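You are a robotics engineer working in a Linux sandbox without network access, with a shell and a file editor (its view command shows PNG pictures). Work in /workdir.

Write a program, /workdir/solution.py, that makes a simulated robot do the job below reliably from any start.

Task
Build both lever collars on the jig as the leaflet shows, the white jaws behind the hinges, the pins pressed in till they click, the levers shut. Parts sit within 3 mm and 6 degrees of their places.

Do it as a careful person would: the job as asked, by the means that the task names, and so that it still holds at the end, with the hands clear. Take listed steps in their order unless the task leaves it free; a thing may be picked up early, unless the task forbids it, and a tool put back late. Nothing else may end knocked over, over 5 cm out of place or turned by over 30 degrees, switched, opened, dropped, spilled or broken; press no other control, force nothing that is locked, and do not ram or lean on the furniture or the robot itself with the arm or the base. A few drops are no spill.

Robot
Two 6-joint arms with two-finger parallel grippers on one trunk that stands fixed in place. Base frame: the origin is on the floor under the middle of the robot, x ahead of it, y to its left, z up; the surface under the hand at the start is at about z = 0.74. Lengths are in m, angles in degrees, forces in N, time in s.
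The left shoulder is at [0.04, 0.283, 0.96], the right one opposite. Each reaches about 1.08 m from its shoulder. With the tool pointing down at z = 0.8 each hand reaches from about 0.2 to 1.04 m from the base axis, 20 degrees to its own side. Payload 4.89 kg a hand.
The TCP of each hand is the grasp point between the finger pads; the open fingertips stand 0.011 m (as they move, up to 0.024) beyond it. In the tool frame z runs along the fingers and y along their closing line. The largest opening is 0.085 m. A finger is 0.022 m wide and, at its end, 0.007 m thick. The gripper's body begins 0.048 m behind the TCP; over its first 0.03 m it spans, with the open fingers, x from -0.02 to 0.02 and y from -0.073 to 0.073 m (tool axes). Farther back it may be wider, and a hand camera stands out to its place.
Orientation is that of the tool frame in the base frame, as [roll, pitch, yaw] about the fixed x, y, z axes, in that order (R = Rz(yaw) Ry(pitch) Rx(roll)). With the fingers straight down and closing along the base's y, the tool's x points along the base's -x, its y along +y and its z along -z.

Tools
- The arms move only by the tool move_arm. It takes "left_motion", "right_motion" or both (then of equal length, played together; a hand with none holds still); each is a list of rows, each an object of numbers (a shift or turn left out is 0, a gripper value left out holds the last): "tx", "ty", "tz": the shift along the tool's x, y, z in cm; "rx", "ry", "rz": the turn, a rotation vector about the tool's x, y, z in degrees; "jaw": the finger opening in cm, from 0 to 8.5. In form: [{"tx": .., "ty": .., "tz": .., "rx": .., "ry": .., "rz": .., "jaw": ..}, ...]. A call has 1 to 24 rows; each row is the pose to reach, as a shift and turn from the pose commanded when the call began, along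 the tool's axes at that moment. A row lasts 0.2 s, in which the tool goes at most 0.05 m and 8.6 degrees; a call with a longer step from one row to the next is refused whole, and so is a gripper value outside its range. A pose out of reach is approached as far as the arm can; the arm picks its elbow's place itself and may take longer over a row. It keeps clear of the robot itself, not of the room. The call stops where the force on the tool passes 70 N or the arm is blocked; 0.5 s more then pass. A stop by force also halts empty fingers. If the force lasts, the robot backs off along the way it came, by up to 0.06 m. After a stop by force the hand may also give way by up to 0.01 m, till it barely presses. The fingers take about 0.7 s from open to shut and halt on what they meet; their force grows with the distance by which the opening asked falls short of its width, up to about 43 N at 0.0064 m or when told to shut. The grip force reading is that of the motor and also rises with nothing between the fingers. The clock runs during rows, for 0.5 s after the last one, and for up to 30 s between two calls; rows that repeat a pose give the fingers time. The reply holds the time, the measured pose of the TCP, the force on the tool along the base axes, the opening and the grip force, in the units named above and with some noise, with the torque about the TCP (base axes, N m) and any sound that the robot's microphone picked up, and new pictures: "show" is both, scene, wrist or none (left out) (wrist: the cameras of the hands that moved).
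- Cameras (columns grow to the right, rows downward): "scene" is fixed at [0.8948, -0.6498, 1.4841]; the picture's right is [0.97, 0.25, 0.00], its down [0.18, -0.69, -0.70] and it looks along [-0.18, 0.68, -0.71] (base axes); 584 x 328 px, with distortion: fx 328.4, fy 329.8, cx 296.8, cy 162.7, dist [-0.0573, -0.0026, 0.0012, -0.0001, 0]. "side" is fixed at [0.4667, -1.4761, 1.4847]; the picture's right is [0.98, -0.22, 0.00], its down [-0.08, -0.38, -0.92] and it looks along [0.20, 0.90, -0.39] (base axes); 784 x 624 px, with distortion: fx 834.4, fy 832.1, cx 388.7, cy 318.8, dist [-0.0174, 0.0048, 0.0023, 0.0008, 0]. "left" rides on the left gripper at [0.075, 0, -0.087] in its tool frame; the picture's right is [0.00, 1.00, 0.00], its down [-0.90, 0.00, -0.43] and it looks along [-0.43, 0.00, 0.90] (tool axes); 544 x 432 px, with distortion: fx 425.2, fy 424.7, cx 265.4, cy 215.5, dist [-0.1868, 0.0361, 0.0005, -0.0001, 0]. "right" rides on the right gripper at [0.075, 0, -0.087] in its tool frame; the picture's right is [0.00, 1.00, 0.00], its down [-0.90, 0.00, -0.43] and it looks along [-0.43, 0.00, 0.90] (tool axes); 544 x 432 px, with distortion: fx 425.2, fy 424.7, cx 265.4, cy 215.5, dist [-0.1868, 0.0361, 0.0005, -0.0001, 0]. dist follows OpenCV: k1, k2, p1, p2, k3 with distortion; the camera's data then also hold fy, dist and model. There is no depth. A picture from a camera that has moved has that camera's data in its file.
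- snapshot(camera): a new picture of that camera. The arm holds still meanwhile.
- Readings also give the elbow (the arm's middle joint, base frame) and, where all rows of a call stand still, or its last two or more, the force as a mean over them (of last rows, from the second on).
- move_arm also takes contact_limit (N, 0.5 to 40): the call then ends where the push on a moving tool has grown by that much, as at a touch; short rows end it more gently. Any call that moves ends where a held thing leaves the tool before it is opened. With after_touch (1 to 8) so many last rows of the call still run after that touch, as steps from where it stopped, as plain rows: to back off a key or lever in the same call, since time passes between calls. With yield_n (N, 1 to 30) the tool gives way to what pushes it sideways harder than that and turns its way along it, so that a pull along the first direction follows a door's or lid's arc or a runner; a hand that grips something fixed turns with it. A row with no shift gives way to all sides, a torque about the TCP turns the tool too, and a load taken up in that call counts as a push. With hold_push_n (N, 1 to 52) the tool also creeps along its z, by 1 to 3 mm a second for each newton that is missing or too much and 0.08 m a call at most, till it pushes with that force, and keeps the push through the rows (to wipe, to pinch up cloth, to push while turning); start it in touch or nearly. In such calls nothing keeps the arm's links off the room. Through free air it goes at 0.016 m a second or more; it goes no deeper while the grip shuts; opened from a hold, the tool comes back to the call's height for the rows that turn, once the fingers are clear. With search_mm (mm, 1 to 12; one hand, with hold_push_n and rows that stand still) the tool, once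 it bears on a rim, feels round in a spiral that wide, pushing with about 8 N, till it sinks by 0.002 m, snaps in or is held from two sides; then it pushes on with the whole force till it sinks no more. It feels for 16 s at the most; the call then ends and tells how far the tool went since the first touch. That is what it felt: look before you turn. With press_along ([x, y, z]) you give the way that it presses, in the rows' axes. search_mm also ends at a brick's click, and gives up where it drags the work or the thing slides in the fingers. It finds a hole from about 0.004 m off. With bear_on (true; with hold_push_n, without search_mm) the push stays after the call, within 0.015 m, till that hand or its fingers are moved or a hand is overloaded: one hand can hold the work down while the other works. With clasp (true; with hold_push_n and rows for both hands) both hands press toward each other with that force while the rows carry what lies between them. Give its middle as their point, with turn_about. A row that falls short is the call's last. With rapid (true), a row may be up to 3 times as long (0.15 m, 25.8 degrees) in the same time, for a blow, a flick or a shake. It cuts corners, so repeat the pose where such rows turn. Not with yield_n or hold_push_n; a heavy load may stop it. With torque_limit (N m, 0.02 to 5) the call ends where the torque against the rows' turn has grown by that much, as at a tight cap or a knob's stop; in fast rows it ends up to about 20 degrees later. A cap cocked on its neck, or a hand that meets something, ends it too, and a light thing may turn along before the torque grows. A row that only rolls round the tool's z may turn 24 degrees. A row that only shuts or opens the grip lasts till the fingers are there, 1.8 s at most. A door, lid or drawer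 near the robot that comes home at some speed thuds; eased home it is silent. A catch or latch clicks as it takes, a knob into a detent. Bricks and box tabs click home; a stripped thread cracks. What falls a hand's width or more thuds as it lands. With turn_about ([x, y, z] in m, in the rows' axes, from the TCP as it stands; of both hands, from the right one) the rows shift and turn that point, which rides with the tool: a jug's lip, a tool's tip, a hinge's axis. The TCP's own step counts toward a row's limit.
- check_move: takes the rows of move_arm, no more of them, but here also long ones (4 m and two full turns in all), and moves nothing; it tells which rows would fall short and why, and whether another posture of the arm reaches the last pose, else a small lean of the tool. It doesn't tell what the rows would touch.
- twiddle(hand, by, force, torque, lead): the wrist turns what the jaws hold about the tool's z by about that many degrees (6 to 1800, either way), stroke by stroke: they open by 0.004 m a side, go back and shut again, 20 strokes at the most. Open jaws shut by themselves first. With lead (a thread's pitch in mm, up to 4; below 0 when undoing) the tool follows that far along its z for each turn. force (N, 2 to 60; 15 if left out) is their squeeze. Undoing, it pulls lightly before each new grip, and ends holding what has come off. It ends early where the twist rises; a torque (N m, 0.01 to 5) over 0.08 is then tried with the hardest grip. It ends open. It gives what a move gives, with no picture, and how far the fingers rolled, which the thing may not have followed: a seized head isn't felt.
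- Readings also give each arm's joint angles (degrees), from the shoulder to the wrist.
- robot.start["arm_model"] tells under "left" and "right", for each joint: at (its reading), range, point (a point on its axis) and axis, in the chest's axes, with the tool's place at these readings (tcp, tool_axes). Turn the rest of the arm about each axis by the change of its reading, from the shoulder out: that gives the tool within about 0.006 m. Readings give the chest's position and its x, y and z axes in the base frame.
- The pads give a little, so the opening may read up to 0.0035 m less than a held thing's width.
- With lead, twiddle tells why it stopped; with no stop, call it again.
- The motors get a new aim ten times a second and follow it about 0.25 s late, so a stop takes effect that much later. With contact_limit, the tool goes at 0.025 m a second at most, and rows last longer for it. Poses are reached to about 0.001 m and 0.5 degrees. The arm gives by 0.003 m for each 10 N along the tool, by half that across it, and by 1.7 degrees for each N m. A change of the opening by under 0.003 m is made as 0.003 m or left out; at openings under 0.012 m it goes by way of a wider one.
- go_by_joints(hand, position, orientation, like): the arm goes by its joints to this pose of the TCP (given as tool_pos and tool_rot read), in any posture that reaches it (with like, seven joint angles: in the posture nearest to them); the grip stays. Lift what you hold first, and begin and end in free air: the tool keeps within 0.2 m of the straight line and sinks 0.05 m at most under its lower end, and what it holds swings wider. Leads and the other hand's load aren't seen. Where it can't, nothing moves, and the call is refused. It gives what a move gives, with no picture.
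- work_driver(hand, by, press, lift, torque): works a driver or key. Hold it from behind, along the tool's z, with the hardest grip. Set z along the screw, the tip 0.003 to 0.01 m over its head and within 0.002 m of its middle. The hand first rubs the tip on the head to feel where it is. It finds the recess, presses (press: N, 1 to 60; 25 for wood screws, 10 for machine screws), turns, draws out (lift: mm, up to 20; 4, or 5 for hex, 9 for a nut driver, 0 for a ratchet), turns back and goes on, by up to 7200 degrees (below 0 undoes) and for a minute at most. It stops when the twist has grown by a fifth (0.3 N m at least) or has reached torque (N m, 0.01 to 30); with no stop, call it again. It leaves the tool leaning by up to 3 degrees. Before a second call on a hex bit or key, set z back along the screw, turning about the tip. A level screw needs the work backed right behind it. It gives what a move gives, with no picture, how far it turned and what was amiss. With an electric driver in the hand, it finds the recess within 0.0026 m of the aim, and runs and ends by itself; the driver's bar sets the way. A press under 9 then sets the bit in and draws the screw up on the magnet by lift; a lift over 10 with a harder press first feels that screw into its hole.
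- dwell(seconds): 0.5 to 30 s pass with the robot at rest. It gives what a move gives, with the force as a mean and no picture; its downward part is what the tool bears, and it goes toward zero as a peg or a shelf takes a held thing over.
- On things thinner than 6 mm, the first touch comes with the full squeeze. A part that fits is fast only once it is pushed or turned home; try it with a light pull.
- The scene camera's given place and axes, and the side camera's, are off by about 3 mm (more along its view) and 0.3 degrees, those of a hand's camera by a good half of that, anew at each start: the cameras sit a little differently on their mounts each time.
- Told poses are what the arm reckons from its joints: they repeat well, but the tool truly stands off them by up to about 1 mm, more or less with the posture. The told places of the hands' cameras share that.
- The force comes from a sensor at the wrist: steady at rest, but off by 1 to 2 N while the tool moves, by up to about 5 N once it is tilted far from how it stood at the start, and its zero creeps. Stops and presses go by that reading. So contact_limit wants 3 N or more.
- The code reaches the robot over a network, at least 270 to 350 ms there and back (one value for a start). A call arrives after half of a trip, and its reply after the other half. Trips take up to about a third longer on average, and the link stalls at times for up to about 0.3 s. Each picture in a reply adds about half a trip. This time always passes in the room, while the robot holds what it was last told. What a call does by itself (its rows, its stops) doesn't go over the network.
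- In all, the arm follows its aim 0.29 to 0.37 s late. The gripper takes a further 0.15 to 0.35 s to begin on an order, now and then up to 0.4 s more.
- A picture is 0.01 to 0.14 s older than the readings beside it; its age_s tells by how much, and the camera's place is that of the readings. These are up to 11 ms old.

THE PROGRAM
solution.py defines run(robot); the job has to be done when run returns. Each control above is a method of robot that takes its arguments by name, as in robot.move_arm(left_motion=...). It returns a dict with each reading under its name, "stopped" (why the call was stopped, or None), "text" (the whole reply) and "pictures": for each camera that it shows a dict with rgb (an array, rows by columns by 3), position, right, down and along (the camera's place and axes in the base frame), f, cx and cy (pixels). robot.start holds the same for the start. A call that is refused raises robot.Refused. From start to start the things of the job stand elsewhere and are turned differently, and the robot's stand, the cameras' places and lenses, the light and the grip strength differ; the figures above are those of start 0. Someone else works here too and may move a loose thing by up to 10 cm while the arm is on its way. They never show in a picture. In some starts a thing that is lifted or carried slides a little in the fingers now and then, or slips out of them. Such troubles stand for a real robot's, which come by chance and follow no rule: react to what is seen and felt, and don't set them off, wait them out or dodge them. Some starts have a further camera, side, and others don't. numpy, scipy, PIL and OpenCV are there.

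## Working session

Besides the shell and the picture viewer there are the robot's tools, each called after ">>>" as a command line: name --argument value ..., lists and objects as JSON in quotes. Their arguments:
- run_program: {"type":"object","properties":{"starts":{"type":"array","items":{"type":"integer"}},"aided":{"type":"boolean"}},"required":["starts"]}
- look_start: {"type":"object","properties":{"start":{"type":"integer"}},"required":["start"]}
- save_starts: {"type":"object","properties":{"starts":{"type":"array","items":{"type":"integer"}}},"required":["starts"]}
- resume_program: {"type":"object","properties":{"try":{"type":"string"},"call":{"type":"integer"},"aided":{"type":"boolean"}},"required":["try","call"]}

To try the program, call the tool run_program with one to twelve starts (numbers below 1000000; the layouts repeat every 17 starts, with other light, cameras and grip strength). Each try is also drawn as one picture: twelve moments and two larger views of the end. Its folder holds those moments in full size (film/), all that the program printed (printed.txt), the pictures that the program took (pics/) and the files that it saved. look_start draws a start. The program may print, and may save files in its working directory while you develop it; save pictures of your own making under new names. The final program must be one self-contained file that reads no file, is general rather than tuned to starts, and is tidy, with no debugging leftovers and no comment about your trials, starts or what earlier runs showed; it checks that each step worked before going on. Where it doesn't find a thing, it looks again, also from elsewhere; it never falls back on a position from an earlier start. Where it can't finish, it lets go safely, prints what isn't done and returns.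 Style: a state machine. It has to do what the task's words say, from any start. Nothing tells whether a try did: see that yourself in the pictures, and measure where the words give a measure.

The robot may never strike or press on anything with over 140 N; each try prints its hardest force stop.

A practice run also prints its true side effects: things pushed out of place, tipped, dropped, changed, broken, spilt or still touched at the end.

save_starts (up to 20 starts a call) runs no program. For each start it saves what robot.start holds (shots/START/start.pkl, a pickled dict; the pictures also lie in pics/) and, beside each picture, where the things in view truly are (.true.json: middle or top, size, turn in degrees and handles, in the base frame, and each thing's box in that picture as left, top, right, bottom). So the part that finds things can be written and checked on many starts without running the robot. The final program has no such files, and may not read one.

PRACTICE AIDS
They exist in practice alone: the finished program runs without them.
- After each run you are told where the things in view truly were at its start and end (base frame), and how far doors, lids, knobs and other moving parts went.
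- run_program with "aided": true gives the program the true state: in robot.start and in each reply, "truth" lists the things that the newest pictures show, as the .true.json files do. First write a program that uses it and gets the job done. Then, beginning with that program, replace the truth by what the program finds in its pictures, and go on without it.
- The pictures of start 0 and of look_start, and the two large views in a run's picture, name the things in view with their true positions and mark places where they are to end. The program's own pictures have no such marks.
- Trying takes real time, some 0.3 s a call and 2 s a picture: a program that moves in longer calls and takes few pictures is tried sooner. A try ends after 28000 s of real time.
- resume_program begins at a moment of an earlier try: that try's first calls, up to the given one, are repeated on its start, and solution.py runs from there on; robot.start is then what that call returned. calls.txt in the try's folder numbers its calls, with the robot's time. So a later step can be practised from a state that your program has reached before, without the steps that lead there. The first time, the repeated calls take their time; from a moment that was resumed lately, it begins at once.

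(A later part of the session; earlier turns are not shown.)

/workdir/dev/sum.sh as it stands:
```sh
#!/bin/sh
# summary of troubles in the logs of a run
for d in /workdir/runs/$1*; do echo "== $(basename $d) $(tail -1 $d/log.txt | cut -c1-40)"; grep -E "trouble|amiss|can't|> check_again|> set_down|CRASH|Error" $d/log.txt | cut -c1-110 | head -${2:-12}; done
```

>>> run_program --starts '[85,86,89,91,92,95,96,97,98,99,100,101]' --aided true

```text
start 85: the program ran to its end; ended at 920 s after 409 calls; force stops 0; side effects: none; picture: runs/021_start85/film.png
truly, at the start (base frame, m): collar ring middle [0.797, 0.17, 0.77], turned 180.0 degrees; clamp jaw middle [0.779, -0.19, 0.767], turned 0.0 degrees; rubber pad middle [0.779, -0.24, 0.767], turned 0.0 degrees; rubber pad middle [0.779, -0.29, 0.767], turned 0.0 degrees; rubber pad middle [0.779, -0.34, 0.767], turned 0.0 degrees; cam lever middle [0.909, 0.179, 0.764], turned 72.0 degrees; collar ring middle [0.745, 0.314, 0.77], turned 128.0 degrees; clamp jaw middle [0.839, -0.29, 0.767], turned 0.0 degrees; rubber pad middle [0.839, -0.34, 0.767], turned 0.0 degrees; rubber pad middle [0.839, -0.19, 0.767], turned 0.0 degrees; rubber pad middle [0.839, -0.24, 0.767], turned 0.0 degrees; cam lever middle [0.935, 0.26, 0.764], turned 180.0 degrees; hinge pin middle [0.915, -0.22, 0.774], turned -90.0 degrees; hinge pin middle [0.915, -0.29, 0.774], turned -90.0 degrees; collar jig middle [0.827, -0.02, 0.762], turned -90.0 degrees; collar board middle [0.865, -0.02, 0.761], turned -90.0 degrees
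truly, at the end (base frame, m): collar ring middle [0.826, 0.045, 0.784], turned 180.0 degrees; clamp jaw middle [0.806, 0.046, 0.786], turned 180.0 degrees; rubber pad middle [0.835, 0.074, 0.786], turned 90.0 degrees; rubber pad middle [0.864, -0.07, 0.786], turned 0.0 degrees; rubber pad middle [0.835, -0.042, 0.786], turned 90.0 degrees; cam lever middle [0.802, 0.02, 0.784], turned 179.0 degrees; collar ring middle [0.827, -0.07, 0.784], turned 180.0 degrees; clamp jaw middle [0.807, -0.071, 0.786], turned 180.0 degrees; rubber pad middle [0.835, -0.099, 0.786], turned -90.0 degrees; rubber pad middle [0.864, 0.045, 0.786], turned -1.0 degrees; rubber pad middle [0.834, 0.016, 0.786], turned -90.0 degrees; cam lever middle [0.803, -0.095, 0.784], turned -180.0 degrees; hinge pin middle [0.788, 0.045, 0.789], turned -76.0 degrees; hinge pin middle [0.789, -0.07, 0.789], turned 165.0 degrees; spray bottle middle [0.33, -0.67, 0.895], turned -150.0 degrees
both collars are built

start 86: the program ran to its end; ended at 1180 s after 491 calls; force stops 0; side effects: none; picture: runs/021_start86/film.png
truly, at the start (base frame, m): collar ring middle [0.711, 0.203, 0.77], turned -103.0 degrees; clamp jaw middle [0.729, -0.19, 0.767], turned 0.0 degrees; rubber pad middle [0.729, -0.24, 0.767], turned 0.0 degrees; rubber pad middle [0.729, -0.29, 0.767], turned 0.0 degrees; rubber pad middle [0.729, -0.34, 0.767], turned 0.0 degrees; cam lever middle [0.885, 0.16, 0.764], turned 180.0 degrees; collar ring middle [0.698, 0.328, 0.77], turned -140.0 degrees; clamp jaw middle [0.789, -0.29, 0.767], turned 0.0 degrees; rubber pad middle [0.789, -0.34, 0.767], turned 0.0 degrees; rubber pad middle [0.789, -0.19, 0.767], turned 0.0 degrees; rubber pad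 middle [0.789, -0.24, 0.767], turned 0.0 degrees; cam lever middle [0.866, 0.352, 0.76], turned -42.0 degrees; hinge pin middle [0.865, -0.22, 0.774], turned -90.0 degrees; hinge pin middle [0.865, -0.29, 0.774], turned -90.0 degrees; collar jig middle [0.777, -0.02, 0.762], turned -90.0 degrees; spray bottle trigger middle [0.312, -0.652, 0.985], turned to -0.0 degrees (shut 0.0, open 20.0)
truly, at the end (base frame, m): collar ring middle [0.777, 0.045, 0.784], turned -180.0 degrees; clamp jaw middle [0.758, 0.045, 0.786], turned -180.0 degrees; rubber pad middle [0.785, 0.073, 0.786], turned 90.0 degrees; rubber pad middle [0.813, -0.07, 0.786], turned 1.0 degrees; rubber pad middle [0.784, -0.042, 0.786], turned 90.0 degrees; cam lever middle [0.753, 0.019, 0.784], turned -180.0 degrees; collar ring middle [0.776, -0.07, 0.784], turned -179.0 degrees; clamp jaw middle [0.756, -0.071, 0.786], turned -180.0 degrees; rubber pad middle [0.785, -0.099, 0.786], turned -89.0 degrees; rubber pad middle [0.814, 0.045, 0.786], turned 0.0 degrees; rubber pad middle [0.786, 0.016, 0.786], turned -90.0 degrees; cam lever middle [0.753, -0.096, 0.784], turned -179.0 degrees; hinge pin middle [0.739, 0.044, 0.789], turned 165.0 degrees; hinge pin middle [0.738, -0.071, 0.789], turned 162.0 degrees; spray bottle trigger middle [0.312, -0.652, 0.985], turned to -0.0 degrees (shut 0.0, open 20.0); spray bottle middle [0.28, -0.67, 0.895], turned -150.0 degrees
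truly, parts that move: spray bottle trigger turns from 0 (shut) to 20 (open) degrees: -0 at the start, -0 to -0 on the way, -0 at the end
both collars are built

start 89: the program ran to its end; ended at 1041 s after 446 calls; force stops 0; side effects: none; picture: runs/021_start89/film.png
truly, at the start (base frame, m): collar ring middle [0.691, 0.144, 0.77], turned 123.0 degrees; clamp jaw middle [0.679, -0.24, 0.767], turned 0.0 degrees; rubber pad middle [0.679, -0.29, 0.767], turned 0.0 degrees; rubber pad middle [0.679, -0.34, 0.767], turned 0.0 degrees; rubber pad middle [0.679, -0.39, 0.767], turned 0.0 degrees; cam lever middle [0.811, 0.127, 0.764], turned 13.0 degrees; collar ring middle [0.694, 0.304, 0.767], turned 138.0 degrees; clamp jaw middle [0.739, -0.34, 0.767], turned 0.0 degrees; rubber pad middle [0.739, -0.39, 0.767], turned 0.0 degrees; rubber pad middle [0.739, -0.24, 0.767], turned 0.0 degrees; rubber pad middle [0.739, -0.29, 0.767], turned 0.0 degrees; cam lever middle [0.835, 0.277, 0.764], turned 155.0 degrees; hinge pin middle [0.818, -0.287, 0.757], turned -33.0 degrees; hinge pin middle [0.815, -0.34, 0.774], turned -90.0 degrees; collar jig middle [0.727, -0.07, 0.762], turned -90.0 degrees; collar board middle [0.765, -0.07, 0.761], turned -90.0 degrees
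truly, at the end (base frame, m): collar ring middle [0.727, -0.005, 0.784], turned -180.0 degrees; clamp jaw middle [0.707, -0.005, 0.786], turned -180.0 degrees; rubber pad middle [0.735, 0.024, 0.786], turned 90.0 degrees; rubber pad middle [0.763, -0.12, 0.786], turned 1.0 degrees; rubber pad middle [0.734, -0.092, 0.786], turned 91.0 degrees; cam lever middle [0.703, -0.03, 0.784], turned -180.0 degrees; collar ring middle [0.726, -0.121, 0.784], turned -179.0 degrees; clamp jaw middle [0.706, -0.121, 0.786], turned -179.0 degrees; rubber pad middle [0.735, -0.149, 0.786], turned -89.0 degrees; rubber pad middle [0.764, -0.004, 0.786], turned 0.0 degrees; rubber pad middle [0.735, -0.034, 0.786], turned -90.0 degrees; cam lever middle [0.703, -0.146, 0.784], turned -179.0 degrees; hinge pin middle [0.688, -0.121, 0.789], turned -160.0 degrees; hinge pin middle [0.689, -0.005, 0.789], turned 165.0 degrees; spray bottle trigger middle [0.262, -0.702, 0.985], turned to -0.0 degrees (shut 0.0, open 20.0); collar jig middle [0.727, -0.07, 0.762], turned -90.0 degrees
truly, parts that move: spray bottle trigger turns from 0 (shut) to 20 (open) degrees: -0 at the start, -0 to -0 on the way, -0 at the end
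both collars are built

start 91: the program ran to its end; ended at 1237 s after 503 calls; force stops 0; side effects: none; picture: runs/021_start91/film.png
truly, at the start (base frame, m): collar ring middle [0.732, 0.22, 0.77], turned -2.0 degrees; clamp jaw middle [0.679, -0.19, 0.767], turned 0.0 degrees; rubber pad middle [0.679, -0.24, 0.767], turned 0.0 degrees; rubber pad middle [0.679, -0.29, 0.767], turned 0.0 degrees; rubber pad middle [0.679, -0.34, 0.767], turned 0.0 degrees; cam lever middle [0.835, 0.16, 0.764], turned -180.0 degrees; collar ring middle [0.673, 0.352, 0.767], turned 145.0 degrees; clamp jaw middle [0.739, -0.29, 0.767], turned 0.0 degrees; rubber pad middle [0.739, -0.34, 0.767], turned 0.0 degrees; rubber pad middle [0.739, -0.19, 0.767], turned 0.0 degrees; rubber pad middle [0.739, -0.24, 0.767], turned 0.0 degrees; cam lever middle [0.834, 0.235, 0.764], turned 92.0 degrees; hinge pin middle [0.815, -0.22, 0.774], turned -90.0 degrees; hinge pin middle [0.825, -0.279, 0.757], turned 6.0 degrees; collar jig middle [0.727, -0.02, 0.762], turned -90.0 degrees
truly, at the end (base frame, m): collar ring middle [0.727, 0.045, 0.784], turned 180.0 degrees; clamp jaw middle [0.707, 0.045, 0.786], turned 180.0 degrees; rubber pad middle [0.735, 0.073, 0.786], turned 90.0 degrees; rubber pad middle [0.764, -0.069, 0.786], turned 1.0 degrees; rubber pad middle [0.734, -0.041, 0.786], turned 90.0 degrees; cam lever middle [0.703, 0.02, 0.784], turned -180.0 degrees; collar ring middle [0.727, -0.07, 0.784], turned -180.0 degrees; clamp jaw middle [0.707, -0.07, 0.786], turned -180.0 degrees; rubber pad middle [0.736, -0.098, 0.786], turned -90.0 degrees; rubber pad middle [0.764, 0.045, 0.786], turned -1.0 degrees; rubber pad middle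 [0.735, 0.016, 0.786], turned -91.0 degrees; cam lever middle [0.703, -0.095, 0.784], turned -180.0 degrees; hinge pin middle [0.689, 0.045, 0.789], turned 165.0 degrees; hinge pin middle [0.689, -0.07, 0.789], turned -137.0 degrees; spray bottle trigger middle [0.262, -0.652, 0.985], turned to -0.0 degrees (shut 0.0, open 20.0)
truly, parts that move: spray bottle trigger turns from 0 (shut) to 20 (open) degrees: -0 at the start, -0 to -0 on the way, -0 at the end
both collars are built

start 92: the program ran to its end; ended at 1088 s after 454 calls; force stops 0; side effects: none; picture: runs/021_start92/film.png
truly, at the start (base frame, m): collar ring middle [0.747, 0.17, 0.77], turned 180.0 degrees; clamp jaw middle [0.729, -0.19, 0.767], turned 0.0 degrees; rubber pad middle [0.729, -0.24, 0.767], turned 0.0 degrees; rubber pad middle [0.729, -0.29, 0.767], turned 0.0 degrees; rubber pad middle [0.729, -0.34, 0.767], turned 0.0 degrees; cam lever middle [0.885, 0.16, 0.764], turned 180.0 degrees; collar ring middle [0.753, 0.299, 0.77], turned 3.0 degrees; clamp jaw middle [0.789, -0.29, 0.767], turned 0.0 degrees; rubber pad middle [0.789, -0.34, 0.767], turned 0.0 degrees; rubber pad middle [0.789, -0.19, 0.767], turned 0.0 degrees; rubber pad middle [0.789, -0.24, 0.767], turned 0.0 degrees; cam lever middle [0.879, 0.373, 0.75], turned -64.0 degrees; hinge pin middle [0.872, -0.239, 0.757], turned -79.0 degrees; hinge pin middle [0.865, -0.29, 0.774], turned -90.0 degrees; collar jig middle [0.777, -0.02, 0.762], turned -90.0 degrees; collar board middle [0.815, -0.02, 0.761], turned -90.0 degrees
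truly, at the end (base frame, m): collar ring middle [0.777, 0.044, 0.784], turned -180.0 degrees; clamp jaw middle [0.756, 0.044, 0.786], turned -180.0 degrees; rubber pad middle [0.784, 0.073, 0.787], turned 90.0 degrees; rubber pad middle [0.814, -0.07, 0.786], turned 0.0 degrees; rubber pad middle [0.786, -0.042, 0.786], turned 90.0 degrees; cam lever middle [0.753, 0.019, 0.784], turned -179.0 degrees; collar ring middle [0.777, -0.07, 0.784], turned -180.0 degrees; clamp jaw middle [0.757, -0.071, 0.786], turned -180.0 degrees; rubber pad middle [0.786, -0.099, 0.786], turned -89.0 degrees; rubber pad middle [0.813, 0.044, 0.786], turned 0.0 degrees; rubber pad middle [0.785, 0.016, 0.786], turned -90.0 degrees; cam lever middle [0.753, -0.096, 0.784], turned 180.0 degrees; hinge pin middle [0.739, -0.07, 0.789], turned -162.0 degrees; hinge pin middle [0.739, 0.044, 0.789], turned 165.0 degrees; spray bottle trigger middle [0.312, -0.652, 0.985], turned to -0.0 degrees (shut 0.0, open 20.0); spray bottle middle [0.28, -0.67, 0.895], turned -150.0 degrees
truly, parts that move: spray bottle trigger turns from 0 (shut) to 20 (open) degrees: -0 at the start, -0 to -0 on the way, -0 at the end
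both collars are built

start 95: the program ran to its end; ended at 1165 s after 486 calls; force stops 0; side effects: none; picture: runs/021_start95/film.png
truly, at the start (base frame, m): collar ring middle [0.747, 0.17, 0.77], turned 180.0 degrees; clamp jaw middle [0.729, -0.19, 0.767], turned 0.0 degrees; rubber pad middle [0.729, -0.24, 0.767], turned 0.0 degrees; rubber pad middle [0.729, -0.29, 0.767], turned 0.0 degrees; rubber pad middle [0.729, -0.34, 0.767], turned 0.0 degrees; cam lever middle [0.902, 0.169, 0.764], turned -115.0 degrees; collar ring middle [0.693, 0.344, 0.767], turned 98.0 degrees; clamp jaw middle [0.789, -0.29, 0.767], turned 0.0 degrees; rubber pad middle [0.789, -0.34, 0.767], turned 0.0 degrees; rubber pad middle [0.789, -0.19, 0.767], turned 0.0 degrees; rubber pad middle [0.789, -0.24, 0.767], turned 0.0 degrees; cam lever middle [0.862, 0.361, 0.753], turned 84.0 degrees; hinge pin middle [0.865, -0.22, 0.774], turned -90.0 degrees; hinge pin middle [0.881, -0.29, 0.757], turned -52.0 degrees; collar jig middle [0.777, -0.02, 0.762], turned -90.0 degrees; collar board middle [0.815, -0.02, 0.761], turned -90.0 degrees
truly, at the end (base frame, m): collar ring middle [0.776, 0.045, 0.784], turned 180.0 degrees; clamp jaw middle [0.756, 0.045, 0.786], turned 180.0 degrees; rubber pad middle [0.785, 0.073, 0.786], turned 89.0 degrees; rubber pad middle [0.814, -0.071, 0.786], turned 0.0 degrees; rubber pad middle [0.785, -0.042, 0.786], turned 90.0 degrees; cam lever middle [0.752, 0.019, 0.784], turned 180.0 degrees; collar ring middle [0.777, -0.07, 0.784], turned 180.0 degrees; clamp jaw middle [0.757, -0.07, 0.786], turned 180.0 degrees; rubber pad middle [0.785, -0.099, 0.786], turned -90.0 degrees; rubber pad middle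 [0.813, 0.045, 0.786], turned 0.0 degrees; rubber pad middle [0.784, 0.016, 0.786], turned -90.0 degrees; cam lever middle [0.754, -0.095, 0.784], turned 180.0 degrees; hinge pin middle [0.738, 0.045, 0.789], turned 165.0 degrees; hinge pin middle [0.739, -0.07, 0.789], turned -138.0 degrees
both collars are built

start 96: the program ran to its end; ended at 982 s after 410 calls; force stops 0; side effects: none; picture: runs/021_start96/film.png
truly, at the start (base frame, m): collar ring middle [0.697, 0.17, 0.77], turned 180.0 degrees; clamp jaw middle [0.679, -0.19, 0.767], turned 0.0 degrees; rubber pad middle [0.679, -0.24, 0.767], turned 0.0 degrees; rubber pad middle [0.679, -0.29, 0.767], turned 0.0 degrees; rubber pad middle [0.679, -0.34, 0.767], turned 0.0 degrees; cam lever middle [0.835, 0.16, 0.764], turned 180.0 degrees; collar ring middle [0.668, 0.361, 0.766], turned -164.0 degrees; clamp jaw middle [0.739, -0.29, 0.767], turned 0.0 degrees; rubber pad middle [0.739, -0.34, 0.767], turned 0.0 degrees; rubber pad middle [0.739, -0.19, 0.767], turned 0.0 degrees; rubber pad middle [0.739, -0.24, 0.767], turned 0.0 degrees; cam lever middle [0.832, 0.3, 0.764], turned 75.0 degrees; hinge pin middle [0.815, -0.22, 0.774], turned -90.0 degrees; hinge pin middle [0.811, -0.273, 0.757], turned -173.0 degrees; collar jig middle [0.727, -0.02, 0.762], turned -90.0 degrees; collar board middle [0.765, -0.02, 0.761], turned -90.0 degrees
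truly, at the end (base frame, m): collar ring middle [0.727, 0.045, 0.784], turned -180.0 degrees; clamp jaw middle [0.708, 0.045, 0.786], turned -178.0 degrees; rubber pad middle [0.734, 0.073, 0.786], turned 90.0 degrees; rubber pad middle [0.763, -0.07, 0.786], turned 1.0 degrees; rubber pad middle [0.734, -0.042, 0.786], turned 91.0 degrees; cam lever middle [0.703, 0.019, 0.784], turned -179.0 degrees; collar ring middle [0.726, -0.071, 0.784], turned -179.0 degrees; clamp jaw middle [0.706, -0.071, 0.786], turned -179.0 degrees; rubber pad middle [0.735, -0.099, 0.786], turned -89.0 degrees; rubber pad middle [0.764, 0.045, 0.786], turned 0.0 degrees; rubber pad middle [0.735, 0.016, 0.786], turned -90.0 degrees; cam lever middle [0.703, -0.096, 0.784], turned -179.0 degrees; hinge pin middle [0.689, 0.044, 0.789], turned 166.0 degrees; hinge pin middle [0.688, -0.071, 0.79], turned -136.0 degrees
both collars are built

start 97: the program ran to its end; ended at 965 s after 413 calls; force stops 0; side effects: none; picture: runs/021_start97/film.png
truly, at the start (base frame, m): collar ring middle [0.747, 0.07, 0.77], turned 180.0 degrees; clamp jaw middle [0.729, -0.29, 0.767], turned 0.0 degrees; rubber pad middle [0.729, -0.34, 0.767], turned 0.0 degrees; rubber pad middle [0.729, -0.39, 0.767], turned 0.0 degrees; rubber pad middle [0.729, -0.44, 0.767], turned 0.0 degrees; cam lever middle [0.86, 0.075, 0.764], turned -125.0 degrees; collar ring middle [0.698, 0.181, 0.77], turned -61.0 degrees; clamp jaw middle [0.789, -0.39, 0.767], turned 0.0 degrees; rubber pad middle [0.789, -0.44, 0.767], turned 0.0 degrees; rubber pad middle [0.789, -0.29, 0.767], turned 0.0 degrees; rubber pad middle [0.789, -0.34, 0.767], turned 0.0 degrees; cam lever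 middle [0.886, 0.221, 0.764], turned 150.0 degrees; hinge pin middle [0.865, -0.32, 0.774], turned -90.0 degrees; hinge pin middle [0.876, -0.403, 0.757], turned -32.0 degrees; collar jig middle [0.777, -0.12, 0.762], turned -90.0 degrees; collar board middle [0.815, -0.12, 0.761], turned -90.0 degrees
truly, at the end (base frame, m): collar ring middle [0.777, -0.055, 0.784], turned -180.0 degrees; clamp jaw middle [0.757, -0.056, 0.786], turned -180.0 degrees; rubber pad middle [0.785, -0.027, 0.786], turned 90.0 degrees; rubber pad middle [0.814, -0.17, 0.786], turned 0.0 degrees; rubber pad middle [0.784, -0.142, 0.786], turned 91.0 degrees; cam lever middle [0.753, -0.196, 0.784], turned -179.0 degrees; collar ring middle [0.777, -0.171, 0.784], turned -179.0 degrees; clamp jaw middle [0.757, -0.171, 0.786], turned -179.0 degrees; rubber pad middle [0.786, -0.199, 0.786], turned -89.0 degrees; rubber pad middle [0.814, -0.056, 0.786], turned 0.0 degrees; rubber pad middle [0.785, -0.084, 0.786], turned -90.0 degrees; cam lever middle [0.753, -0.081, 0.784], turned -180.0 degrees; hinge pin middle [0.739, -0.056, 0.789], turned 165.0 degrees; hinge pin middle [0.739, -0.171, 0.789], turned -131.0 degrees; collar jig middle [0.777, -0.12, 0.762], turned -90.0 degrees; spray bottle trigger middle [0.312, -0.752, 0.985], turned to -0.0 degrees (shut 0.0, open 20.0)
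truly, parts that move: spray bottle trigger turns from 0 (shut) to 20 (open) degrees: -0 at the start, -0 to -0 on the way, -0 at the end
both collars are built

start 98: the program ran to its end; ended at 965 s after 435 calls; force stops 0; side effects: none; picture: runs/021_start98/film.png
truly, at the start (base frame, m): collar ring middle [0.691, 0.204, 0.77], turned 172.0 degrees; clamp jaw middle [0.729, -0.19, 0.767], turned 0.0 degrees; rubber pad middle [0.729, -0.24, 0.767], turned 0.0 degrees; rubber pad middle [0.729, -0.29, 0.767], turned 0.0 degrees; rubber pad middle [0.729, -0.34, 0.767], turned 0.0 degrees; cam lever middle [0.893, 0.17, 0.764], turned 149.0 degrees; collar ring middle [0.731, 0.358, 0.766], turned 50.0 degrees; clamp jaw middle [0.789, -0.29, 0.767], turned 0.0 degrees; rubber pad middle [0.789, -0.34, 0.767], turned 0.0 degrees; rubber pad middle [0.789, -0.19, 0.767], turned 0.0 degrees; rubber pad middle [0.789, -0.24, 0.767], turned 0.0 degrees; cam lever middle [0.913, 0.333, 0.753], turned 87.0 degrees; hinge pin middle [0.865, -0.22, 0.774], turned -90.0 degrees; hinge pin middle [0.865, -0.29, 0.774], turned -90.0 degrees; collar jig middle [0.777, -0.02, 0.762], turned -90.0 degrees; collar board middle [0.815, -0.02, 0.761], turned -90.0 degrees
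truly, at the end (base frame, m): collar ring middle [0.777, 0.045, 0.784], turned 180.0 degrees; clamp jaw middle [0.757, 0.045, 0.786], turned 180.0 degrees; rubber pad middle [0.784, 0.073, 0.786], turned 90.0 degrees; rubber pad middle [0.814, -0.07, 0.786], turned 0.0 degrees; rubber pad middle [0.785, -0.042, 0.786], turned 90.0 degrees; cam lever middle [0.753, 0.02, 0.784], turned -180.0 degrees; collar ring middle [0.777, -0.07, 0.784], turned -180.0 degrees; clamp jaw middle [0.757, -0.071, 0.786], turned -180.0 degrees; rubber pad middle [0.785, -0.099, 0.786], turned -90.0 degrees; rubber pad middle [0.814, 0.044, 0.786], turned 0.0 degrees; rubber pad middle [0.784, 0.016, 0.786], turned -90.0 degrees; cam lever middle [0.754, -0.095, 0.784], turned -179.0 degrees; hinge pin middle [0.739, 0.045, 0.789], turned 165.0 degrees; hinge pin middle [0.739, -0.071, 0.789], turned -120.0 degrees; spray bottle trigger middle [0.312, -0.652, 0.985], turned to -0.0 degrees (shut 0.0, open 20.0); spray bottle middle [0.28, -0.67, 0.895], turned -150.0 degrees
truly, parts that move: spray bottle trigger turns from 0 (shut) to 20 (open) degrees: -0 at the start, -0 to -0 on the way, -0 at the end
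both collars are built

start 99: the program ran to its end; ended at 1111 s after 466 calls; force stops 0; side effects: none; picture: runs/021_start99/film.png
truly, at the start (base frame, m): collar ring middle [0.77, 0.078, 0.77], turned 87.0 degrees; clamp jaw middle [0.779, -0.29, 0.767], turned 0.0 degrees; rubber pad middle [0.779, -0.34, 0.767], turned 0.0 degrees; rubber pad middle [0.779, -0.39, 0.767], turned 0.0 degrees; rubber pad middle [0.779, -0.44, 0.767], turned 0.0 degrees; cam lever middle [0.916, 0.062, 0.764], turned -19.0 degrees; collar ring middle [0.946, 0.153, 0.77], turned 179.0 degrees; clamp jaw middle [0.839, -0.39, 0.767], turned 0.0 degrees; rubber pad middle [0.839, -0.44, 0.767], turned 0.0 degrees; rubber pad middle [0.839, -0.29, 0.767], turned 0.0 degrees; rubber pad middle [0.839, -0.34, 0.767], turned 0.0 degrees; cam lever middle [0.924, 0.264, 0.746], turned 179.0 degrees; hinge pin middle [0.915, -0.32, 0.774], turned -90.0 degrees; hinge pin middle [0.915, -0.39, 0.774], turned -90.0 degrees
truly, at the end (base frame, m): collar ring middle [0.827, -0.055, 0.784], turned 179.0 degrees; clamp jaw middle [0.807, -0.055, 0.786], turned 179.0 degrees; rubber pad middle [0.835, -0.026, 0.786], turned 89.0 degrees; rubber pad middle [0.863, -0.169, 0.786], turned 0.0 degrees; rubber pad middle [0.834, -0.142, 0.786], turned 91.0 degrees; cam lever middle [0.803, -0.079, 0.784], turned 180.0 degrees; collar ring middle [0.826, -0.17, 0.784], turned -180.0 degrees; clamp jaw middle [0.806, -0.17, 0.786], turned -179.0 degrees; rubber pad middle [0.835, -0.199, 0.786], turned -89.0 degrees; rubber pad middle [0.864, -0.056, 0.786], turned -1.0 degrees; rubber pad middle [0.835, -0.084, 0.786], turned -91.0 degrees; cam lever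 middle [0.803, -0.196, 0.784], turned -180.0 degrees; hinge pin middle [0.789, -0.054, 0.789], turned 164.0 degrees; hinge pin middle [0.788, -0.171, 0.789], turned 165.0 degrees
both collars are built

start 100: the program ran to its end; ended at 1042 s after 428 calls; force stops 0; side effects: none; picture: runs/021_start100/film.png
truly, at the start (base frame, m): collar ring middle [0.688, 0.132, 0.77], turned -53.0 degrees; clamp jaw middle [0.729, -0.24, 0.767], turned 0.0 degrees; rubber pad middle [0.729, -0.29, 0.767], turned 0.0 degrees; rubber pad middle [0.729, -0.34, 0.767], turned 0.0 degrees; rubber pad middle [0.729, -0.39, 0.767], turned 0.0 degrees; cam lever middle [0.871, 0.122, 0.764], turned 75.0 degrees; collar ring middle [0.87, 0.325, 0.765], turned 76.0 degrees; clamp jaw middle [0.789, -0.34, 0.767], turned 0.0 degrees; rubber pad middle [0.789, -0.39, 0.767], turned 0.0 degrees; rubber pad middle [0.789, -0.24, 0.767], turned 0.0 degrees; rubber pad middle [0.789, -0.29, 0.767], turned 0.0 degrees; cam lever middle [0.868, 0.21, 0.764], turned 55.0 degrees; hinge pin middle [0.877, -0.251, 0.757], turned 88.0 degrees; hinge pin middle [0.865, -0.34, 0.774], turned -90.0 degrees; collar jig middle [0.777, -0.07, 0.762], turned -90.0 degrees; collar board middle [0.815, -0.07, 0.761], turned -90.0 degrees
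truly, at the end (base frame, m): collar ring middle [0.777, -0.006, 0.784], turned -180.0 degrees; clamp jaw middle [0.758, -0.006, 0.786], turned 180.0 degrees; rubber pad middle [0.784, 0.023, 0.786], turned 90.0 degrees; rubber pad middle [0.814, -0.12, 0.786], turned 0.0 degrees; rubber pad middle [0.785, -0.092, 0.786], turned 90.0 degrees; cam lever middle [0.753, -0.031, 0.784], turned -180.0 degrees; collar ring middle [0.777, -0.12, 0.784], turned -180.0 degrees; clamp jaw middle [0.757, -0.121, 0.786], turned -180.0 degrees; rubber pad middle [0.786, -0.149, 0.786], turned -90.0 degrees; rubber pad middle [0.814, -0.005, 0.786], turned 0.0 degrees; rubber pad middle [0.785, -0.034, 0.786], turned -90.0 degrees; cam lever middle [0.753, -0.145, 0.784], turned -180.0 degrees; hinge pin middle [0.739, -0.12, 0.789], turned -162.0 degrees; hinge pin middle [0.739, -0.006, 0.789], turned 163.0 degrees; spray bottle trigger middle [0.312, -0.702, 0.985], turned to -0.0 degrees (shut 0.0, open 20.0)
truly, parts that move: spray bottle trigger turns from 0 (shut) to 20 (open) degrees: -0 at the start, -0 to -0 on the way, -0 at the end
both collars are built

start 101: the program ran to its end; ended at 1041 s after 440 calls; force stops 0; side effects: none; picture: runs/021_start101/film.png
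truly, at the start (base frame, m): collar ring middle [0.647, 0.17, 0.77], turned 180.0 degrees; clamp jaw middle [0.629, -0.19, 0.767], turned 0.0 degrees; rubber pad middle [0.629, -0.24, 0.767], turned 0.0 degrees; rubber pad middle [0.629, -0.29, 0.767], turned 0.0 degrees; rubber pad middle [0.629, -0.34, 0.767], turned 0.0 degrees; cam lever middle [0.79, 0.149, 0.764], turned 14.0 degrees; collar ring middle [0.647, 0.353, 0.768], turned -63.0 degrees; clamp jaw middle [0.689, -0.29, 0.767], turned 0.0 degrees; rubber pad middle [0.689, -0.34, 0.767], turned 0.0 degrees; rubber pad middle [0.689, -0.19, 0.767], turned 0.0 degrees; rubber pad middle [0.689, -0.24, 0.767], turned 0.0 degrees; cam lever middle [0.779, 0.244, 0.764], turned 83.0 degrees; hinge pin middle [0.768, -0.207, 0.757], turned 87.0 degrees; hinge pin middle [0.778, -0.28, 0.757], turned -155.0 degrees; collar jig middle [0.677, -0.02, 0.762], turned -90.0 degrees; collar board middle [0.715, -0.02, 0.761], turned -90.0 degrees
truly, at the end (base frame, m): collar ring middle [0.676, 0.045, 0.784], turned 180.0 degrees; clamp jaw middle [0.656, 0.045, 0.786], turned 179.0 degrees; rubber pad middle [0.684, 0.074, 0.786], turned 90.0 degrees; rubber pad middle [0.714, -0.069, 0.786], turned 1.0 degrees; rubber pad middle [0.684, -0.042, 0.786], turned 91.0 degrees; cam lever middle [0.652, 0.02, 0.784], turned -180.0 degrees; collar ring middle [0.677, -0.07, 0.784], turned -179.0 degrees; clamp jaw middle [0.657, -0.071, 0.786], turned -179.0 degrees; rubber pad middle [0.685, -0.099, 0.786], turned -89.0 degrees; rubber pad middle [0.713, 0.045, 0.786], turned 0.0 degrees; rubber pad middle [0.684, 0.017, 0.786], turned -90.0 degrees; cam lever middle [0.653, -0.095, 0.784], turned -179.0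 degrees; hinge pin middle [0.639, -0.071, 0.789], turned -157.0 degrees; hinge pin middle [0.638, 0.045, 0.789], turned 154.0 degrees; spray bottle trigger middle [0.212, -0.652, 0.985], turned to -0.0 degrees (shut 0.0, open 20.0)
truly, parts that move: spray bottle trigger turns from 0 (shut) to 20 (open) degrees: -0 at the start, -0 to -0 on the way, -0 at the end
both collars are built
```

```bash
cd /workdir && dev/sum.sh 021 10; grep -c "" runs/021_*/log.txt | head -0; for r in runs/021_*; do echo $(basename $r) $(grep -c "heard" $r/trace.txt) $(grep "heard" $r/trace.txt | sed 's/.*heard/heard/' | cut -c1-30 | tr '\n' ' '); done
```

```text
== 021_start100 [428] cpu 187.9
[361] > set_down t885
== 021_start101 [440] cpu 197.1
[371] > set_down t881
== 021_start85 [409] cpu 160.5
[293] > set_down t669
== 021_start86 [491] cpu 213.4
[60] ## trouble: the ring has left the fingers
[144] ## trouble: the pad has left the fingers
[337] ## trouble: the lever has left the fingers
[355] > set_down t863
[371] > set_down t899
== 021_start89 [446] cpu 164.7
[375] ## trouble: the pin has left the fingers
== 021_start91 [503] cpu 234.5
[53] ## trouble: the ring is not where it was
[277] ## trouble: the pad has left the fingers
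[297] ## trouble: the pad has left the fingers
[361] ## trouble: the lever has left the fingers
[434] > set_down t1078
== 021_start92 [454] cpu 180.2
[302] > set_down t737
[318] > set_down t772
[385] > set_down t921
== 021_start95 [486] cpu 175.4
[309] > set_down t758
[325] > set_down t794
[390] > set_down t939
[457] ## amiss: ring 2
[457] > check_again t1092
== 021_start96 [410] cpu 186.1
[343] > set_down t824
== 021_start97 [413] cpu 173.1
[297] > set_down t696
== 021_start98 [435] cpu 175.7
[300] > set_down t673
[317] > set_down t711
== 021_start99 [466] cpu 185.7
[268] > set_down t648
[269] ## trouble: the lever has left the fingers
[287] > set_down t706
[328] > set_down t799
[345] > set_down t837
021_start100 2 heard: snap'] heard: snap']
021_start101 2 heard: snap'] heard: snap']
021_start85 2 heard: snap'] heard: snap']
021_start86 2 heard: snap'] heard: snap']
021_start89 2 heard: snap'] heard: snap']
021_start91 2 heard: snap'] heard: snap']
021_start92 2 heard: snap'] heard: snap']
021_start95 2 heard: snap'] heard: snap']
021_start96 2 heard: snap'] heard: snap']
021_start97 2 heard: snap'] heard: snap']
021_start98 2 heard: snap'] heard: snap']
021_start99 2 heard: snap'] heard: snap']
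```

```bash
cd /workdir && sed -n '/> inspect/,$p' runs/021_start95/log.txt | grep -E "ring|jig|>|##" | grep -v "pad\|jaw\|pin of\|shutting the lever of ring 1" | cut -c1-170 | head -40; cat dev/drops.sh; dev/drops.sh 021 | cut -c1-190
```

```text
[444] > inspect t1058
[451]     sight jig b0.71 e0.71 c0.63 n651 d[-2.4  1.  -0.6  1. ] T:[-0.2 -0.7 -0.7] yaw 89.9 tilt 0/0
[451]     sight ring b0.70 e0.77 c0.95 n1149 d[ 0.4 -0.3 -0.5 -0. ] T:[ 0.3 -1.   0.1] yaw -0.5 tilt 0/0
[451]   measure ring 1: True err [ 0.1  0.3  0.   0.   0.  -0.4]
[457]     sight jig b0.76 e0.76 c0.66 n665 d[ 0.  -0.2 -0.9  0. ] T:[-0.2 -0.9 -1. ] yaw 89.9 tilt 0/0
[457]     sight ring b0.73 e0.79 c0.96 n1066 d[ 1.2 -1.2 -0.9 -1. ] T:[ 0.2 -0.4 -0.3] yaw -0.3 tilt 0/0
[457]   measure ring 2: True err [0.1 0.4 0.  0.  0.  1.8]
[457]   measure shutting the lever of ring 2: True err [1.  0.1 0.  0.  0.  0.6]
[457] ## amiss: ring 2
[457] ## step: ring 2
[457] > check_again t1092
[461]     sight jig b0.72 e0.72 c0.65 n580 d[ 0.2 -0.4 -0.2 -0.2] T:[-0.  -1.3 -0.2] yaw 89.7 tilt 0/0
[461]     sight ring b0.74 e0.81 c0.96 n794 d[ 0.1  0.8 -0.5  0.2] T:[ 0.1 -0.2  0.1] yaw -0.3 tilt 0/0
[461]   measure ring 2: True err [-0.  -0.4  0.   0.   0.   2. ]
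[461] > plan t1105
[461] > approach t1105
[463]     sight ring b0.67 e0.84 c0.89 n516 d[-0.1 -0.1  0.4  0.1] T:[ 0.1 -0.3  1. ] yaw -0.2 tilt 0/0
[463] > pick t1108
[467] > align t1117
[468]     sight jig b0.75 e0.75 c0.93 n206 d[-0.   0.4  0.1  0.2] T:[-0.  -0.9  0. ] yaw 89.9 tilt 0/0
[468]     sight ring* b0.76 e0.79 c0.98 n592 d[ 0.   0.1  0.2 -0. ] T:[ 0.2 -0.2  1.1] yaw -0.2 tilt 0/0
[468]     sight ring* b0.36 e0.41 c0.93 n468 d[-0.1  0.1 -4.6 -0.3] T:[ 0.1 -0.2 -3.6] yaw -0.5 tilt 0/0
[468]     sight ring* b0.31 e0.34 c0.95 n390 d[-0.3  0.  -8.9 -0.3] T:[ 0.1 -0.2 -7.8] yaw -0.5 tilt 1/0
[470]     sight jig b0.74 e0.74 c0.96 n209 d[ 0.1 -0.   0.1 -0. ] T:[ 0.  -0.9  0. ] yaw 89.9 tilt 0/0
[471] > check t1124
[473]     sight jig b0.87 e0.87 c0.85 n281 d[-0.1 -0.1  0.1  0. ] T:[-0.1 -0.9 -0. ] yaw 89.9 tilt 0/0
[473]     sight ring b0.65 e0.80 c0.90 n536 d[-0.1  0.1  0.1 -0.5] T:[-0.2 -0.6  1.1] yaw -0.2 tilt 0/0
[473]   measure ring 2: True err [-0.5 -0.3  0.   0.   0.  -0.1]
[473] > inspect t1126
[479]     sight jig b0.78 e0.78 c0.63 n904 d[-0.3  0.7  0.2 -0. ] T:[-0.4 -0.2  0.1] yaw 89.9 tilt 0/0
[479]     sight ring b0.71 e0.80 c0.94 n1109 d[-0.1 -0.5 -0.4  0.1] T:[-0.1 -1.   0.2] yaw -0.5 tilt 0/0
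[479]   measure ring 1: True err [ 0.3  0.8  0.   0.   0.  -0.4]
[485]     sight jig b0.71 e0.71 c0.77 n738 d[ 0.3 -0.2 -0.8 -0. ] T:[-0.1 -0.5 -0.9] yaw 89.9 tilt 0/0
[485]     sight ring b0.69 e0.75 c0.96 n1140 d[ 0.1 -0.1 -0.5  0. ] T:[-0.2 -0.4  0.1] yaw -0.3 tilt 0/0
[485]   measure ring 2: True err [-0.5 -0.2  0.   0.   0.  -0.1]
[485]   measure shutting the lever of ring 2: True err [ 0.3  0.3 -0.   0.   0.  -0.3]
[485] > finish t1158
#!/bin/sh
for d in /workdir/runs/$1*; do awk -v d=$(basename $d) '/> [a-z_]+ t/{st=$3} /left the fingers|missed the|not where it was|met something/{print d, st, $0; n=5} n>0 && /search|measure|trouble: .*(seat|found)|leg /{print "      ", $0; n--; if ($0 ~ /leg |measure.*True/) n=0}' $d/log.txt | cut -c1-165; done
021_start86 insert [60] ## trouble: the ring has left the fingers
       [66]   search ring at [698.3 321.  752.2] cpu 5.1 b0.72 [705.6 333.9 752.2] y-138.8 t0.0 T:[ 0.2 -0.7  0.1] yaw 0.2 tilt 0/0
       [72]   search ring at [699.2 328.3 770.1] cpu 7.6 b0.70 [705.3 333.9 752.6] y-139.0 t0.1 T:[-0.1 -0.7  0.5] yaw -0.0 tilt 0/0
       [72]   leg left cost 0.1 grip 1 part [705.3 333.9 752.6] y-139.0 t0.1 lean 0 roll 37 via None cpu 0.1
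021_start86 insert [144] ## trouble: the pad has left the fingers
       [149]   search pad at [ 790.  -189.6  752.2] cpu 13.7 b0.65 [ 789.2 -191.2  751.5] y-1.9 t0.0 T:[ 0.2 -0.2 -0. ] yaw -1.9 tilt 0/0
       [156]   search pad at [ 789.2 -191.2  767. ] cpu 5.5 b0.56 [ 789.2 -191.7  751.4] y-0.3 t0.0 T:[ 0.2 -0.7 -0.1] yaw -0.3 tilt 0/0
       [156]   leg right cost 1.2 grip 0 part [ 789.2 -191.7  751.4] y-0.3 t0.0 lean 10 roll -94 via None cpu 0.2
021_start86 slide_in [337] ## trouble: the lever has left the fingers
       [342]   search lever at [866.3 352.  752.2] cpu 6.7 b0.75 [892.1 370.1 756.1] y-124.4 t90.0 T:[ 0.1 -0.9  0.4] yaw -0.4 tilt 90/90
       [348]   search lever at [918.1 386.1 749.4] cpu 1.8 b0.70 [892.  370.9 756.5] y-124.5 t90.0 T:[ 0.1 -0.2  0.8] yaw -0.5 tilt 90/90
       [348]   leg left cost 37.6 grip 2 part [892.  370.9 756.5] y-124.5 t90.0 lean 3 roll -130 via [907.  271.  768.3] y-15.5 t90.0 cpu 2.0
021_start89 insert [375] ## trouble: the pin has left the fingers
       [380]   search pin at [ 817.5 -286.9  751.5] cpu 4.4 b0.61 [ 826.1 -282.8  754.2] y-152.0 t84.3 T:[-0.3 -0.1 -0.6] yaw -119.0 tilt 84/84
       [387]   search pin at [ 806.7 -293.1  756.4] cpu 1.5 b0.55 [ 826.9 -282.8  754.6] y-152.7 t84.3 T:[ 0.4  0.1 -0.2] yaw -119.7 tilt 84/84
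       [387]   leg right cost 7.0 grip 0 part [ 826.9 -282.8  754.6] y-152.7 t84.3 lean 30 roll -150 via None cpu 0.1
021_start91 approach [53] ## trouble: the ring is not where it was
       [58]   search ring at [732.  219.7 753.1] cpu 4.8 b0.88 [762.1 300.7 752.3] y-9.3 t0.0 T:[-0.5  0.3  0.2] yaw -0.3 tilt 0/0
       [65]   search ring at [770.5 299.3 770.2] cpu 6.8 b0.79 [762.2 300.  752.5] y-9.2 t0.0 T:[-0.4 -0.3  0.4] yaw -0.2 tilt 0/0
       [65]   leg left cost 0.1 grip 0 part [762.2 300.  752.5] y-9.2 t0.0 lean 0 roll 125 via None cpu 0.3
021_start91 insert [277] ## trouble: the pad has left the fingers
       [282]   search pad at [ 678.6 -340.1  753.1] cpu 9.6 b0.74 [ 679.6 -340.3  752.6] y0.0 t0.0 T:[-0.4 -0.3  1.1] yaw -1.0 tilt 0/0
       [289]   search pad at [ 679.6 -340.3  768.1] cpu 5.1 b0.67 [ 679.8 -339.2  752.6] y0.3 t0.0 T:[-0.2  0.8  1.1] yaw -0.7 tilt 0/0
       [289]   leg right cost 0.9 grip 0 part [ 679.8 -339.2  752.6] y0.3 t0.0 lean 0 roll -85 via None cpu 0.0
021_start91 insert [297] ## trouble: the pad has left the fingers
       [302]   search pad at [ 677.4 -283.4  753.1] cpu 11.4 b0.60 [ 679.4 -326.2  752.6] y0.8 t0.0 T:[ 0.4 -0.2  1.1] yaw -1.2 tilt 0/0
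       [309]   search pad at [ 679.4 -326.2  768.1] cpu 5.2 b0.64 [ 679.1 -325.6  752.3] y1.1 t0.0 T:[0.1 0.4 0.8] yaw -0.9 tilt 0/0
       [309]   leg right cost 1.1 grip 0 part [ 679.1 -325.6  752.3] y1.1 t0.0 lean 0 roll -85 via None cpu 0.0
021_start91 slide_in [361] ## trouble: the lever has left the fingers
       [366]   search lever at [682.6 114.4 753.1] cpu 7.1 b0.59 [758.8 180.7 752.7] y108.0 t0.0 T:[0.  0.1 1.2] yaw 0.0 tilt 0/0
       [372]   search lever at [740.  159.1 765.2] cpu 1.7 b0.72 [758.6 180.5 752.2] y108.4 t0.0 T:[-0.1 -0.2  0.6] yaw 0.4 tilt 0/0
       [372]   leg left cost 1.9 grip 0 part [758.6 180.5 752.2] y108.4 t0.0 lean 0 roll -114 via None cpu 0.1
021_start99 set_down [269] ## trouble: the lever has left the fingers
       [274]   search lever at [915.5  63.  752.4] cpu 5.8 b0.87 [923.8  30.5 751.9] y-18.8 t0.0 T:[-0.2 -0.5  0.4] yaw 0.2 tilt 0/0
       [281]   search lever at [917.8  58.5 764.4] cpu 1.7 b0.81 [923.9  30.9 751.7] y-18.8 t0.0 T:[-0.1 -0.1  0.2] yaw 0.2 tilt 0/0
       [281]   leg left cost 12.0 grip 1 part [923.9  30.9 751.7] y-18.8 t0.0 lean 15 roll 131 via [827.9 106.8 751.9] y120.0 t0.0 cpu 3.8
```

```bash
cd /workdir && cat dev/build.sh && sed -n 1,60p src/a_geometry.py && cat src/g_plan.py
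```

```text
#!/bin/sh
# dev/build.sh        -> solution.py with dev logging;  dev/build.sh final -> clean solution.py
cd /workdir
if [ "$1" = final ]; then cat src/[a-z]_*.py > solution.py; else cat src/[a-z]_*.py dev/hooks.py "$@" dev/tail.py > solution.py; fi
python -m py_compile solution.py && wc -l solution.py
import itertools

import cv2
import numpy as np
from scipy import ndimage
from scipy.spatial.transform import Rotation

# ----------------------------------------------------------------------------
# Geometry.  Lengths are in mm, angles in degrees, poses are 4 x 4 matrices.
# ----------------------------------------------------------------------------

X, Y, Z = np.eye(3)


def unit(v):
    v = np.asarray(v, float)
    return v / np.maximum(np.linalg.norm(v, axis=-1, keepdims=True), 1e-12)


def cross(a, b):
    return np.array([a[1] * b[2] - a[2] * b[1], a[2] * b[0] - a[0] * b[2], a[0] * b[1] - a[1] * b[0]])


def pose(at=(0, 0, 0), axes=None):
    T = np.eye(4)
    T[:3, 3] = at
    if axes is not None:
        T[:3, :3] = axes
    return T


def shift(x=0.0, y=0.0, z=0.0):
    return pose((x, y, z))


def turn(axis, angle):
    return pose(axes=Rotation.from_rotvec(unit(axis) * angle, degrees=True).as_matrix())


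def inv(T):
    return pose(-T[:3, :3].T @ T[:3, 3], T[:3, :3].T)


def apply(T, points):
    return np.asarray(points, float) @ T[:3, :3].T + T[:3, 3]


def nudge(v):
    """The pose that shifts by v[:3] and turns by the rotation vector v[3:]."""
    return pose(v[:3], Rotation.from_rotvec(v[3:], degrees=True).as_matrix())


def difference(A, B):
    """The v for which A @ nudge(v) is B."""
    D = inv(A) @ B
    return np.r_[D[:3, 3], Rotation.from_matrix(D[:3, :3]).as_rotvec(degrees=True)]


def apart(A, B):
    """Distance and angle between two poses."""


# ----------------------------------------------------------------------------
# Planning: which hand takes a part how, and from where to look.
# ----------------------------------------------------------------------------

OPEN_GRIPPER, SHUT_GRIPPER = Gripper(85, 85), Gripper(0, 0)
REGRASP = 7.0    # the cost of setting a part down and taking it anew


def effort(hand, tools, gripper, relief):
    """A cost for each of these tool poses: low if easy and clear, infinite if out of reach or in collision."""
    lean = np.degrees(np.arccos(np.clip(-tools[:, 2, 2], -1, 1)))
    cost = np.where((lean < 76) & (np.abs(tools[:, 2, 1]) < 0.42), (lean / 28) ** 2, np.inf)
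    rows = np.flatnonzero(np.isfinite(cost))
    posture = Posture(hand, tools[rows])
    cost[rows] += np.maximum(posture.strain, Posture(hand, shift(z=55) @ tools[rows]).strain)
    cost[rows[relief.rise(posture.joints, 60) > -62]] = np.inf
    cost[rows[np.maximum(posture.joints[..., 1].max(-1) + 65, tools[rows, 1, 3] + 115) > relief.wall]] = np.inf
    for points, margins in ((gripper.fingers, ((0, 0.4, np.inf), (2, 0.4, 2.0), (5, 2.0, 0.7))),
                            (gripper.body, ((7, 3.0, np.inf), (7, 12.0, 1.0)))):
        rows = np.flatnonzero(np.isfinite(cost))
        for chunk in np.array_split(rows, len(rows) // 1500 + 1):
            placed = carried(tools[chunk], points)
            for sideways, above, penalty in margins:
                cost[chunk[relief.rise(placed, sideways) > -above]] += penalty
    return cost


def easiest(hands, tools, gripper, relief, extra=0.0):
    """The hand that takes one of these poses most easily, and which one.  `tools` may be paths of poses."""
    tools = np.asarray(tools).reshape(len(tools), -1, 4, 4)
    costs = np.array([np.max([effort(hand, T, gripper, relief) for T in tools.swapaxes(0, 1)], 0) + extra + hand.parked
                      + np.abs(Posture(hand, tools[:, 0]).roll - Posture(hand, hand.aim).roll) / 200 for hand in hands])
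    h, k = np.unravel_index(costs.argmin(), costs.shape)
    if not np.isfinite(costs[h, k]):
        raise Trouble("no hand can get there")
    return hands[h], k


def vantage(hands, world, points, distance, earlier=()):
    """A hand and its pose for a clear look at these points, from another side than the earlier views."""
    target, tools, extra = points.mean(0), [], []
    for yaw, tilt in itertools.product(range(-180, 180, 20), (0, -15, 15, 30)):
        tool = turn(Z, yaw) @ turn(Y, -tilt) @ DOWN
        camera = tool @ CAMERA
        sight = camera[:3, :3] @ unit((0, -0.08, 1))
        eye = target - distance * sight
        others = [t for t in world.things() if t.gap(points).min() > -1] if len(points) > 1 else []
        hidden = cast(others, eye, unit(points - eye))[0] < np.linalg.norm(points - eye, axis=1) - 3
        seen = sum(np.exp(-(angle_between(sight, target - view.at[:3, 3]) / 35) ** 2) for view in earlier)
        tools.append(pose(eye - camera[:3, 3]) @ tool)
        extra.append(6 * hidden.mean() + 4 * seen)
    hand, k = easiest(hands, tools, OPEN_GRIPPER, Relief(world), np.array(extra))
    return hand, tools[k]


def free_spots(world, relief, kind, near):
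    """A few places on the board with room for a part, spread out and near these points."""
    x, y = 130 - 0.7 * kind.radius, 350 - kind.radius
    grid = apply(world.board.at, spread_over((-x, -y, 0), (x, y, 0), (13, 41, 1)))
    cramped = sum(relief.rise(grid[:, None], int(kind.radius) + room) > 1 for room in (4, 18, 32))
    costs = np.where(cramped == 3, np.inf, cramped) + sum(np.linalg.norm(grid - point, axis=1) for point in near) / 200
    spots = []
    for k in np.argsort(costs):
        if np.isfinite(costs[k]) and len(spots) < 5 and all(np.linalg.norm(grid[k] - s) > 70 for s, _ in spots):
            spots.append((grid[k], costs[k]))
    return spots


class Leg:
    """The cheapest next move of a part toward its seat: there, or to a place where it is taken anew.

    `stations` are the poses of the part, near its seat, at which the gripper must be clear.  `spin` turns
    the part onto itself at the start, `goal_spin` at the goal; `via` is None if the move ends at the seat.
    """

    def __init__(self, world, hands, part, stations, relay=False, whim=0.0):
        self.part, self.kind, self.relief = part, part.kind, Relief(world, part)
        self.ways = [(hand, grip, *grasps) for grip in part.kind.grips if relay or grip.exact
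                     for grasps in [self.grasps(grip, relay)] for hand in hands]
        columns = [(hand, grip, tool) for hand, grip, tools, _ in self.ways for tool in tools]
        grasp = np.concatenate([costs + 0.5 * hand.parked for hand, _, _, costs in self.ways])
        grasp += whim * np.random.default_rng().random(len(grasp))
        exact = np.array([grip.exact for _, grip, _ in columns])
        start, spins = self.efforts([part.at], np.isfinite(grasp))
        goal, goal_spins = self.efforts(stations, exact & (np.isfinite(start) | relay))
        onward, vias = goal, [None] * len(goal)
        if relay:
            onward, vias = self.relays(world, grasp, goal, stations[0])
        k = np.argmin(start + grasp + onward)
        self.cost, self.via = (start + grasp + onward)[k], vias[k]
        self.hand, self.grip, self.tool = columns[k]
        self.spin, self.goal_spin = part.kind.alike[spins[k]], part.kind.alike[goal_spins[k]]

    def grasps(self, grip, relay):
        """The grip's grasps, with those that suit the part as it lies now or at a stop, and their costs."""
        lowest = max(self.kind.alike, key=lambda spin: -(self.part.at @ spin)[2, 0])
        tools = [grip.nominal, grip.lifted(self.part.at @ lowest, self.relief.rise)]
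        if relay:
            tools += [grip.lifted(rest, lambda points: -points[..., 2].min(-1)) for rest in self.kind.rests[:self.kind.likely]]
        return grip.rated(np.concatenate(tools))

    def efforts(self, poses, wanted):
        """For each wanted grasp: the effort to hold the part at all these poses, and the best turn onto itself."""
        alike = np.array(self.kind.alike)
        costs, first = np.full((len(alike), len(wanted)), np.inf), 0
        for hand, grip, tools, _ in self.ways:
            rows = np.flatnonzero(wanted[first:first + len(tools)])
            spun = (alike[:, None] @ tools[rows]).reshape(-1, 4, 4)
            worst = np.max([effort(hand, at @ spun, grip.gripper, self.relief) for at in poses], 0)
            costs[:, first + rows] = worst.reshape(len(alike), -1)
            first += len(tools)
        return costs.min(0), costs.argmin(0)

    def relays(self, world, grasp, goal, seat):
        """For each grasp: the least cost from taking the part so to its seat, with up to two stops, and the first stop."""
        stops, fares = [], []
        for spot, cost in free_spots(world, self.relief, self.kind, (self.part.middle, seat[:3, 3])):
            for rest, yaw in itertools.product(self.kind.rests[:self.kind.likely], range(0, 360, 30)):
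                stops.append(pose(spot) @ turn(Z, yaw) @ rest)
                fares.append(REGRASP + cost)
        if not stops:
            return goal, [None] * len(goal)
        there, spins = map(np.array, zip(*[self.efforts([at], np.isfinite(grasp)) for at in stops]))
        onward = goal
        for _ in range(2):
            through = there + (np.array(fares) + (there + grasp + onward).min(1))[:, None]
            onward = np.minimum(goal, through.min(0))
        return onward, [None if goal[k] <= through[m, k] else stops[m] @ self.kind.alike[spins[m, k]]
                        for k, m in enumerate(through.argmin(0))]
```

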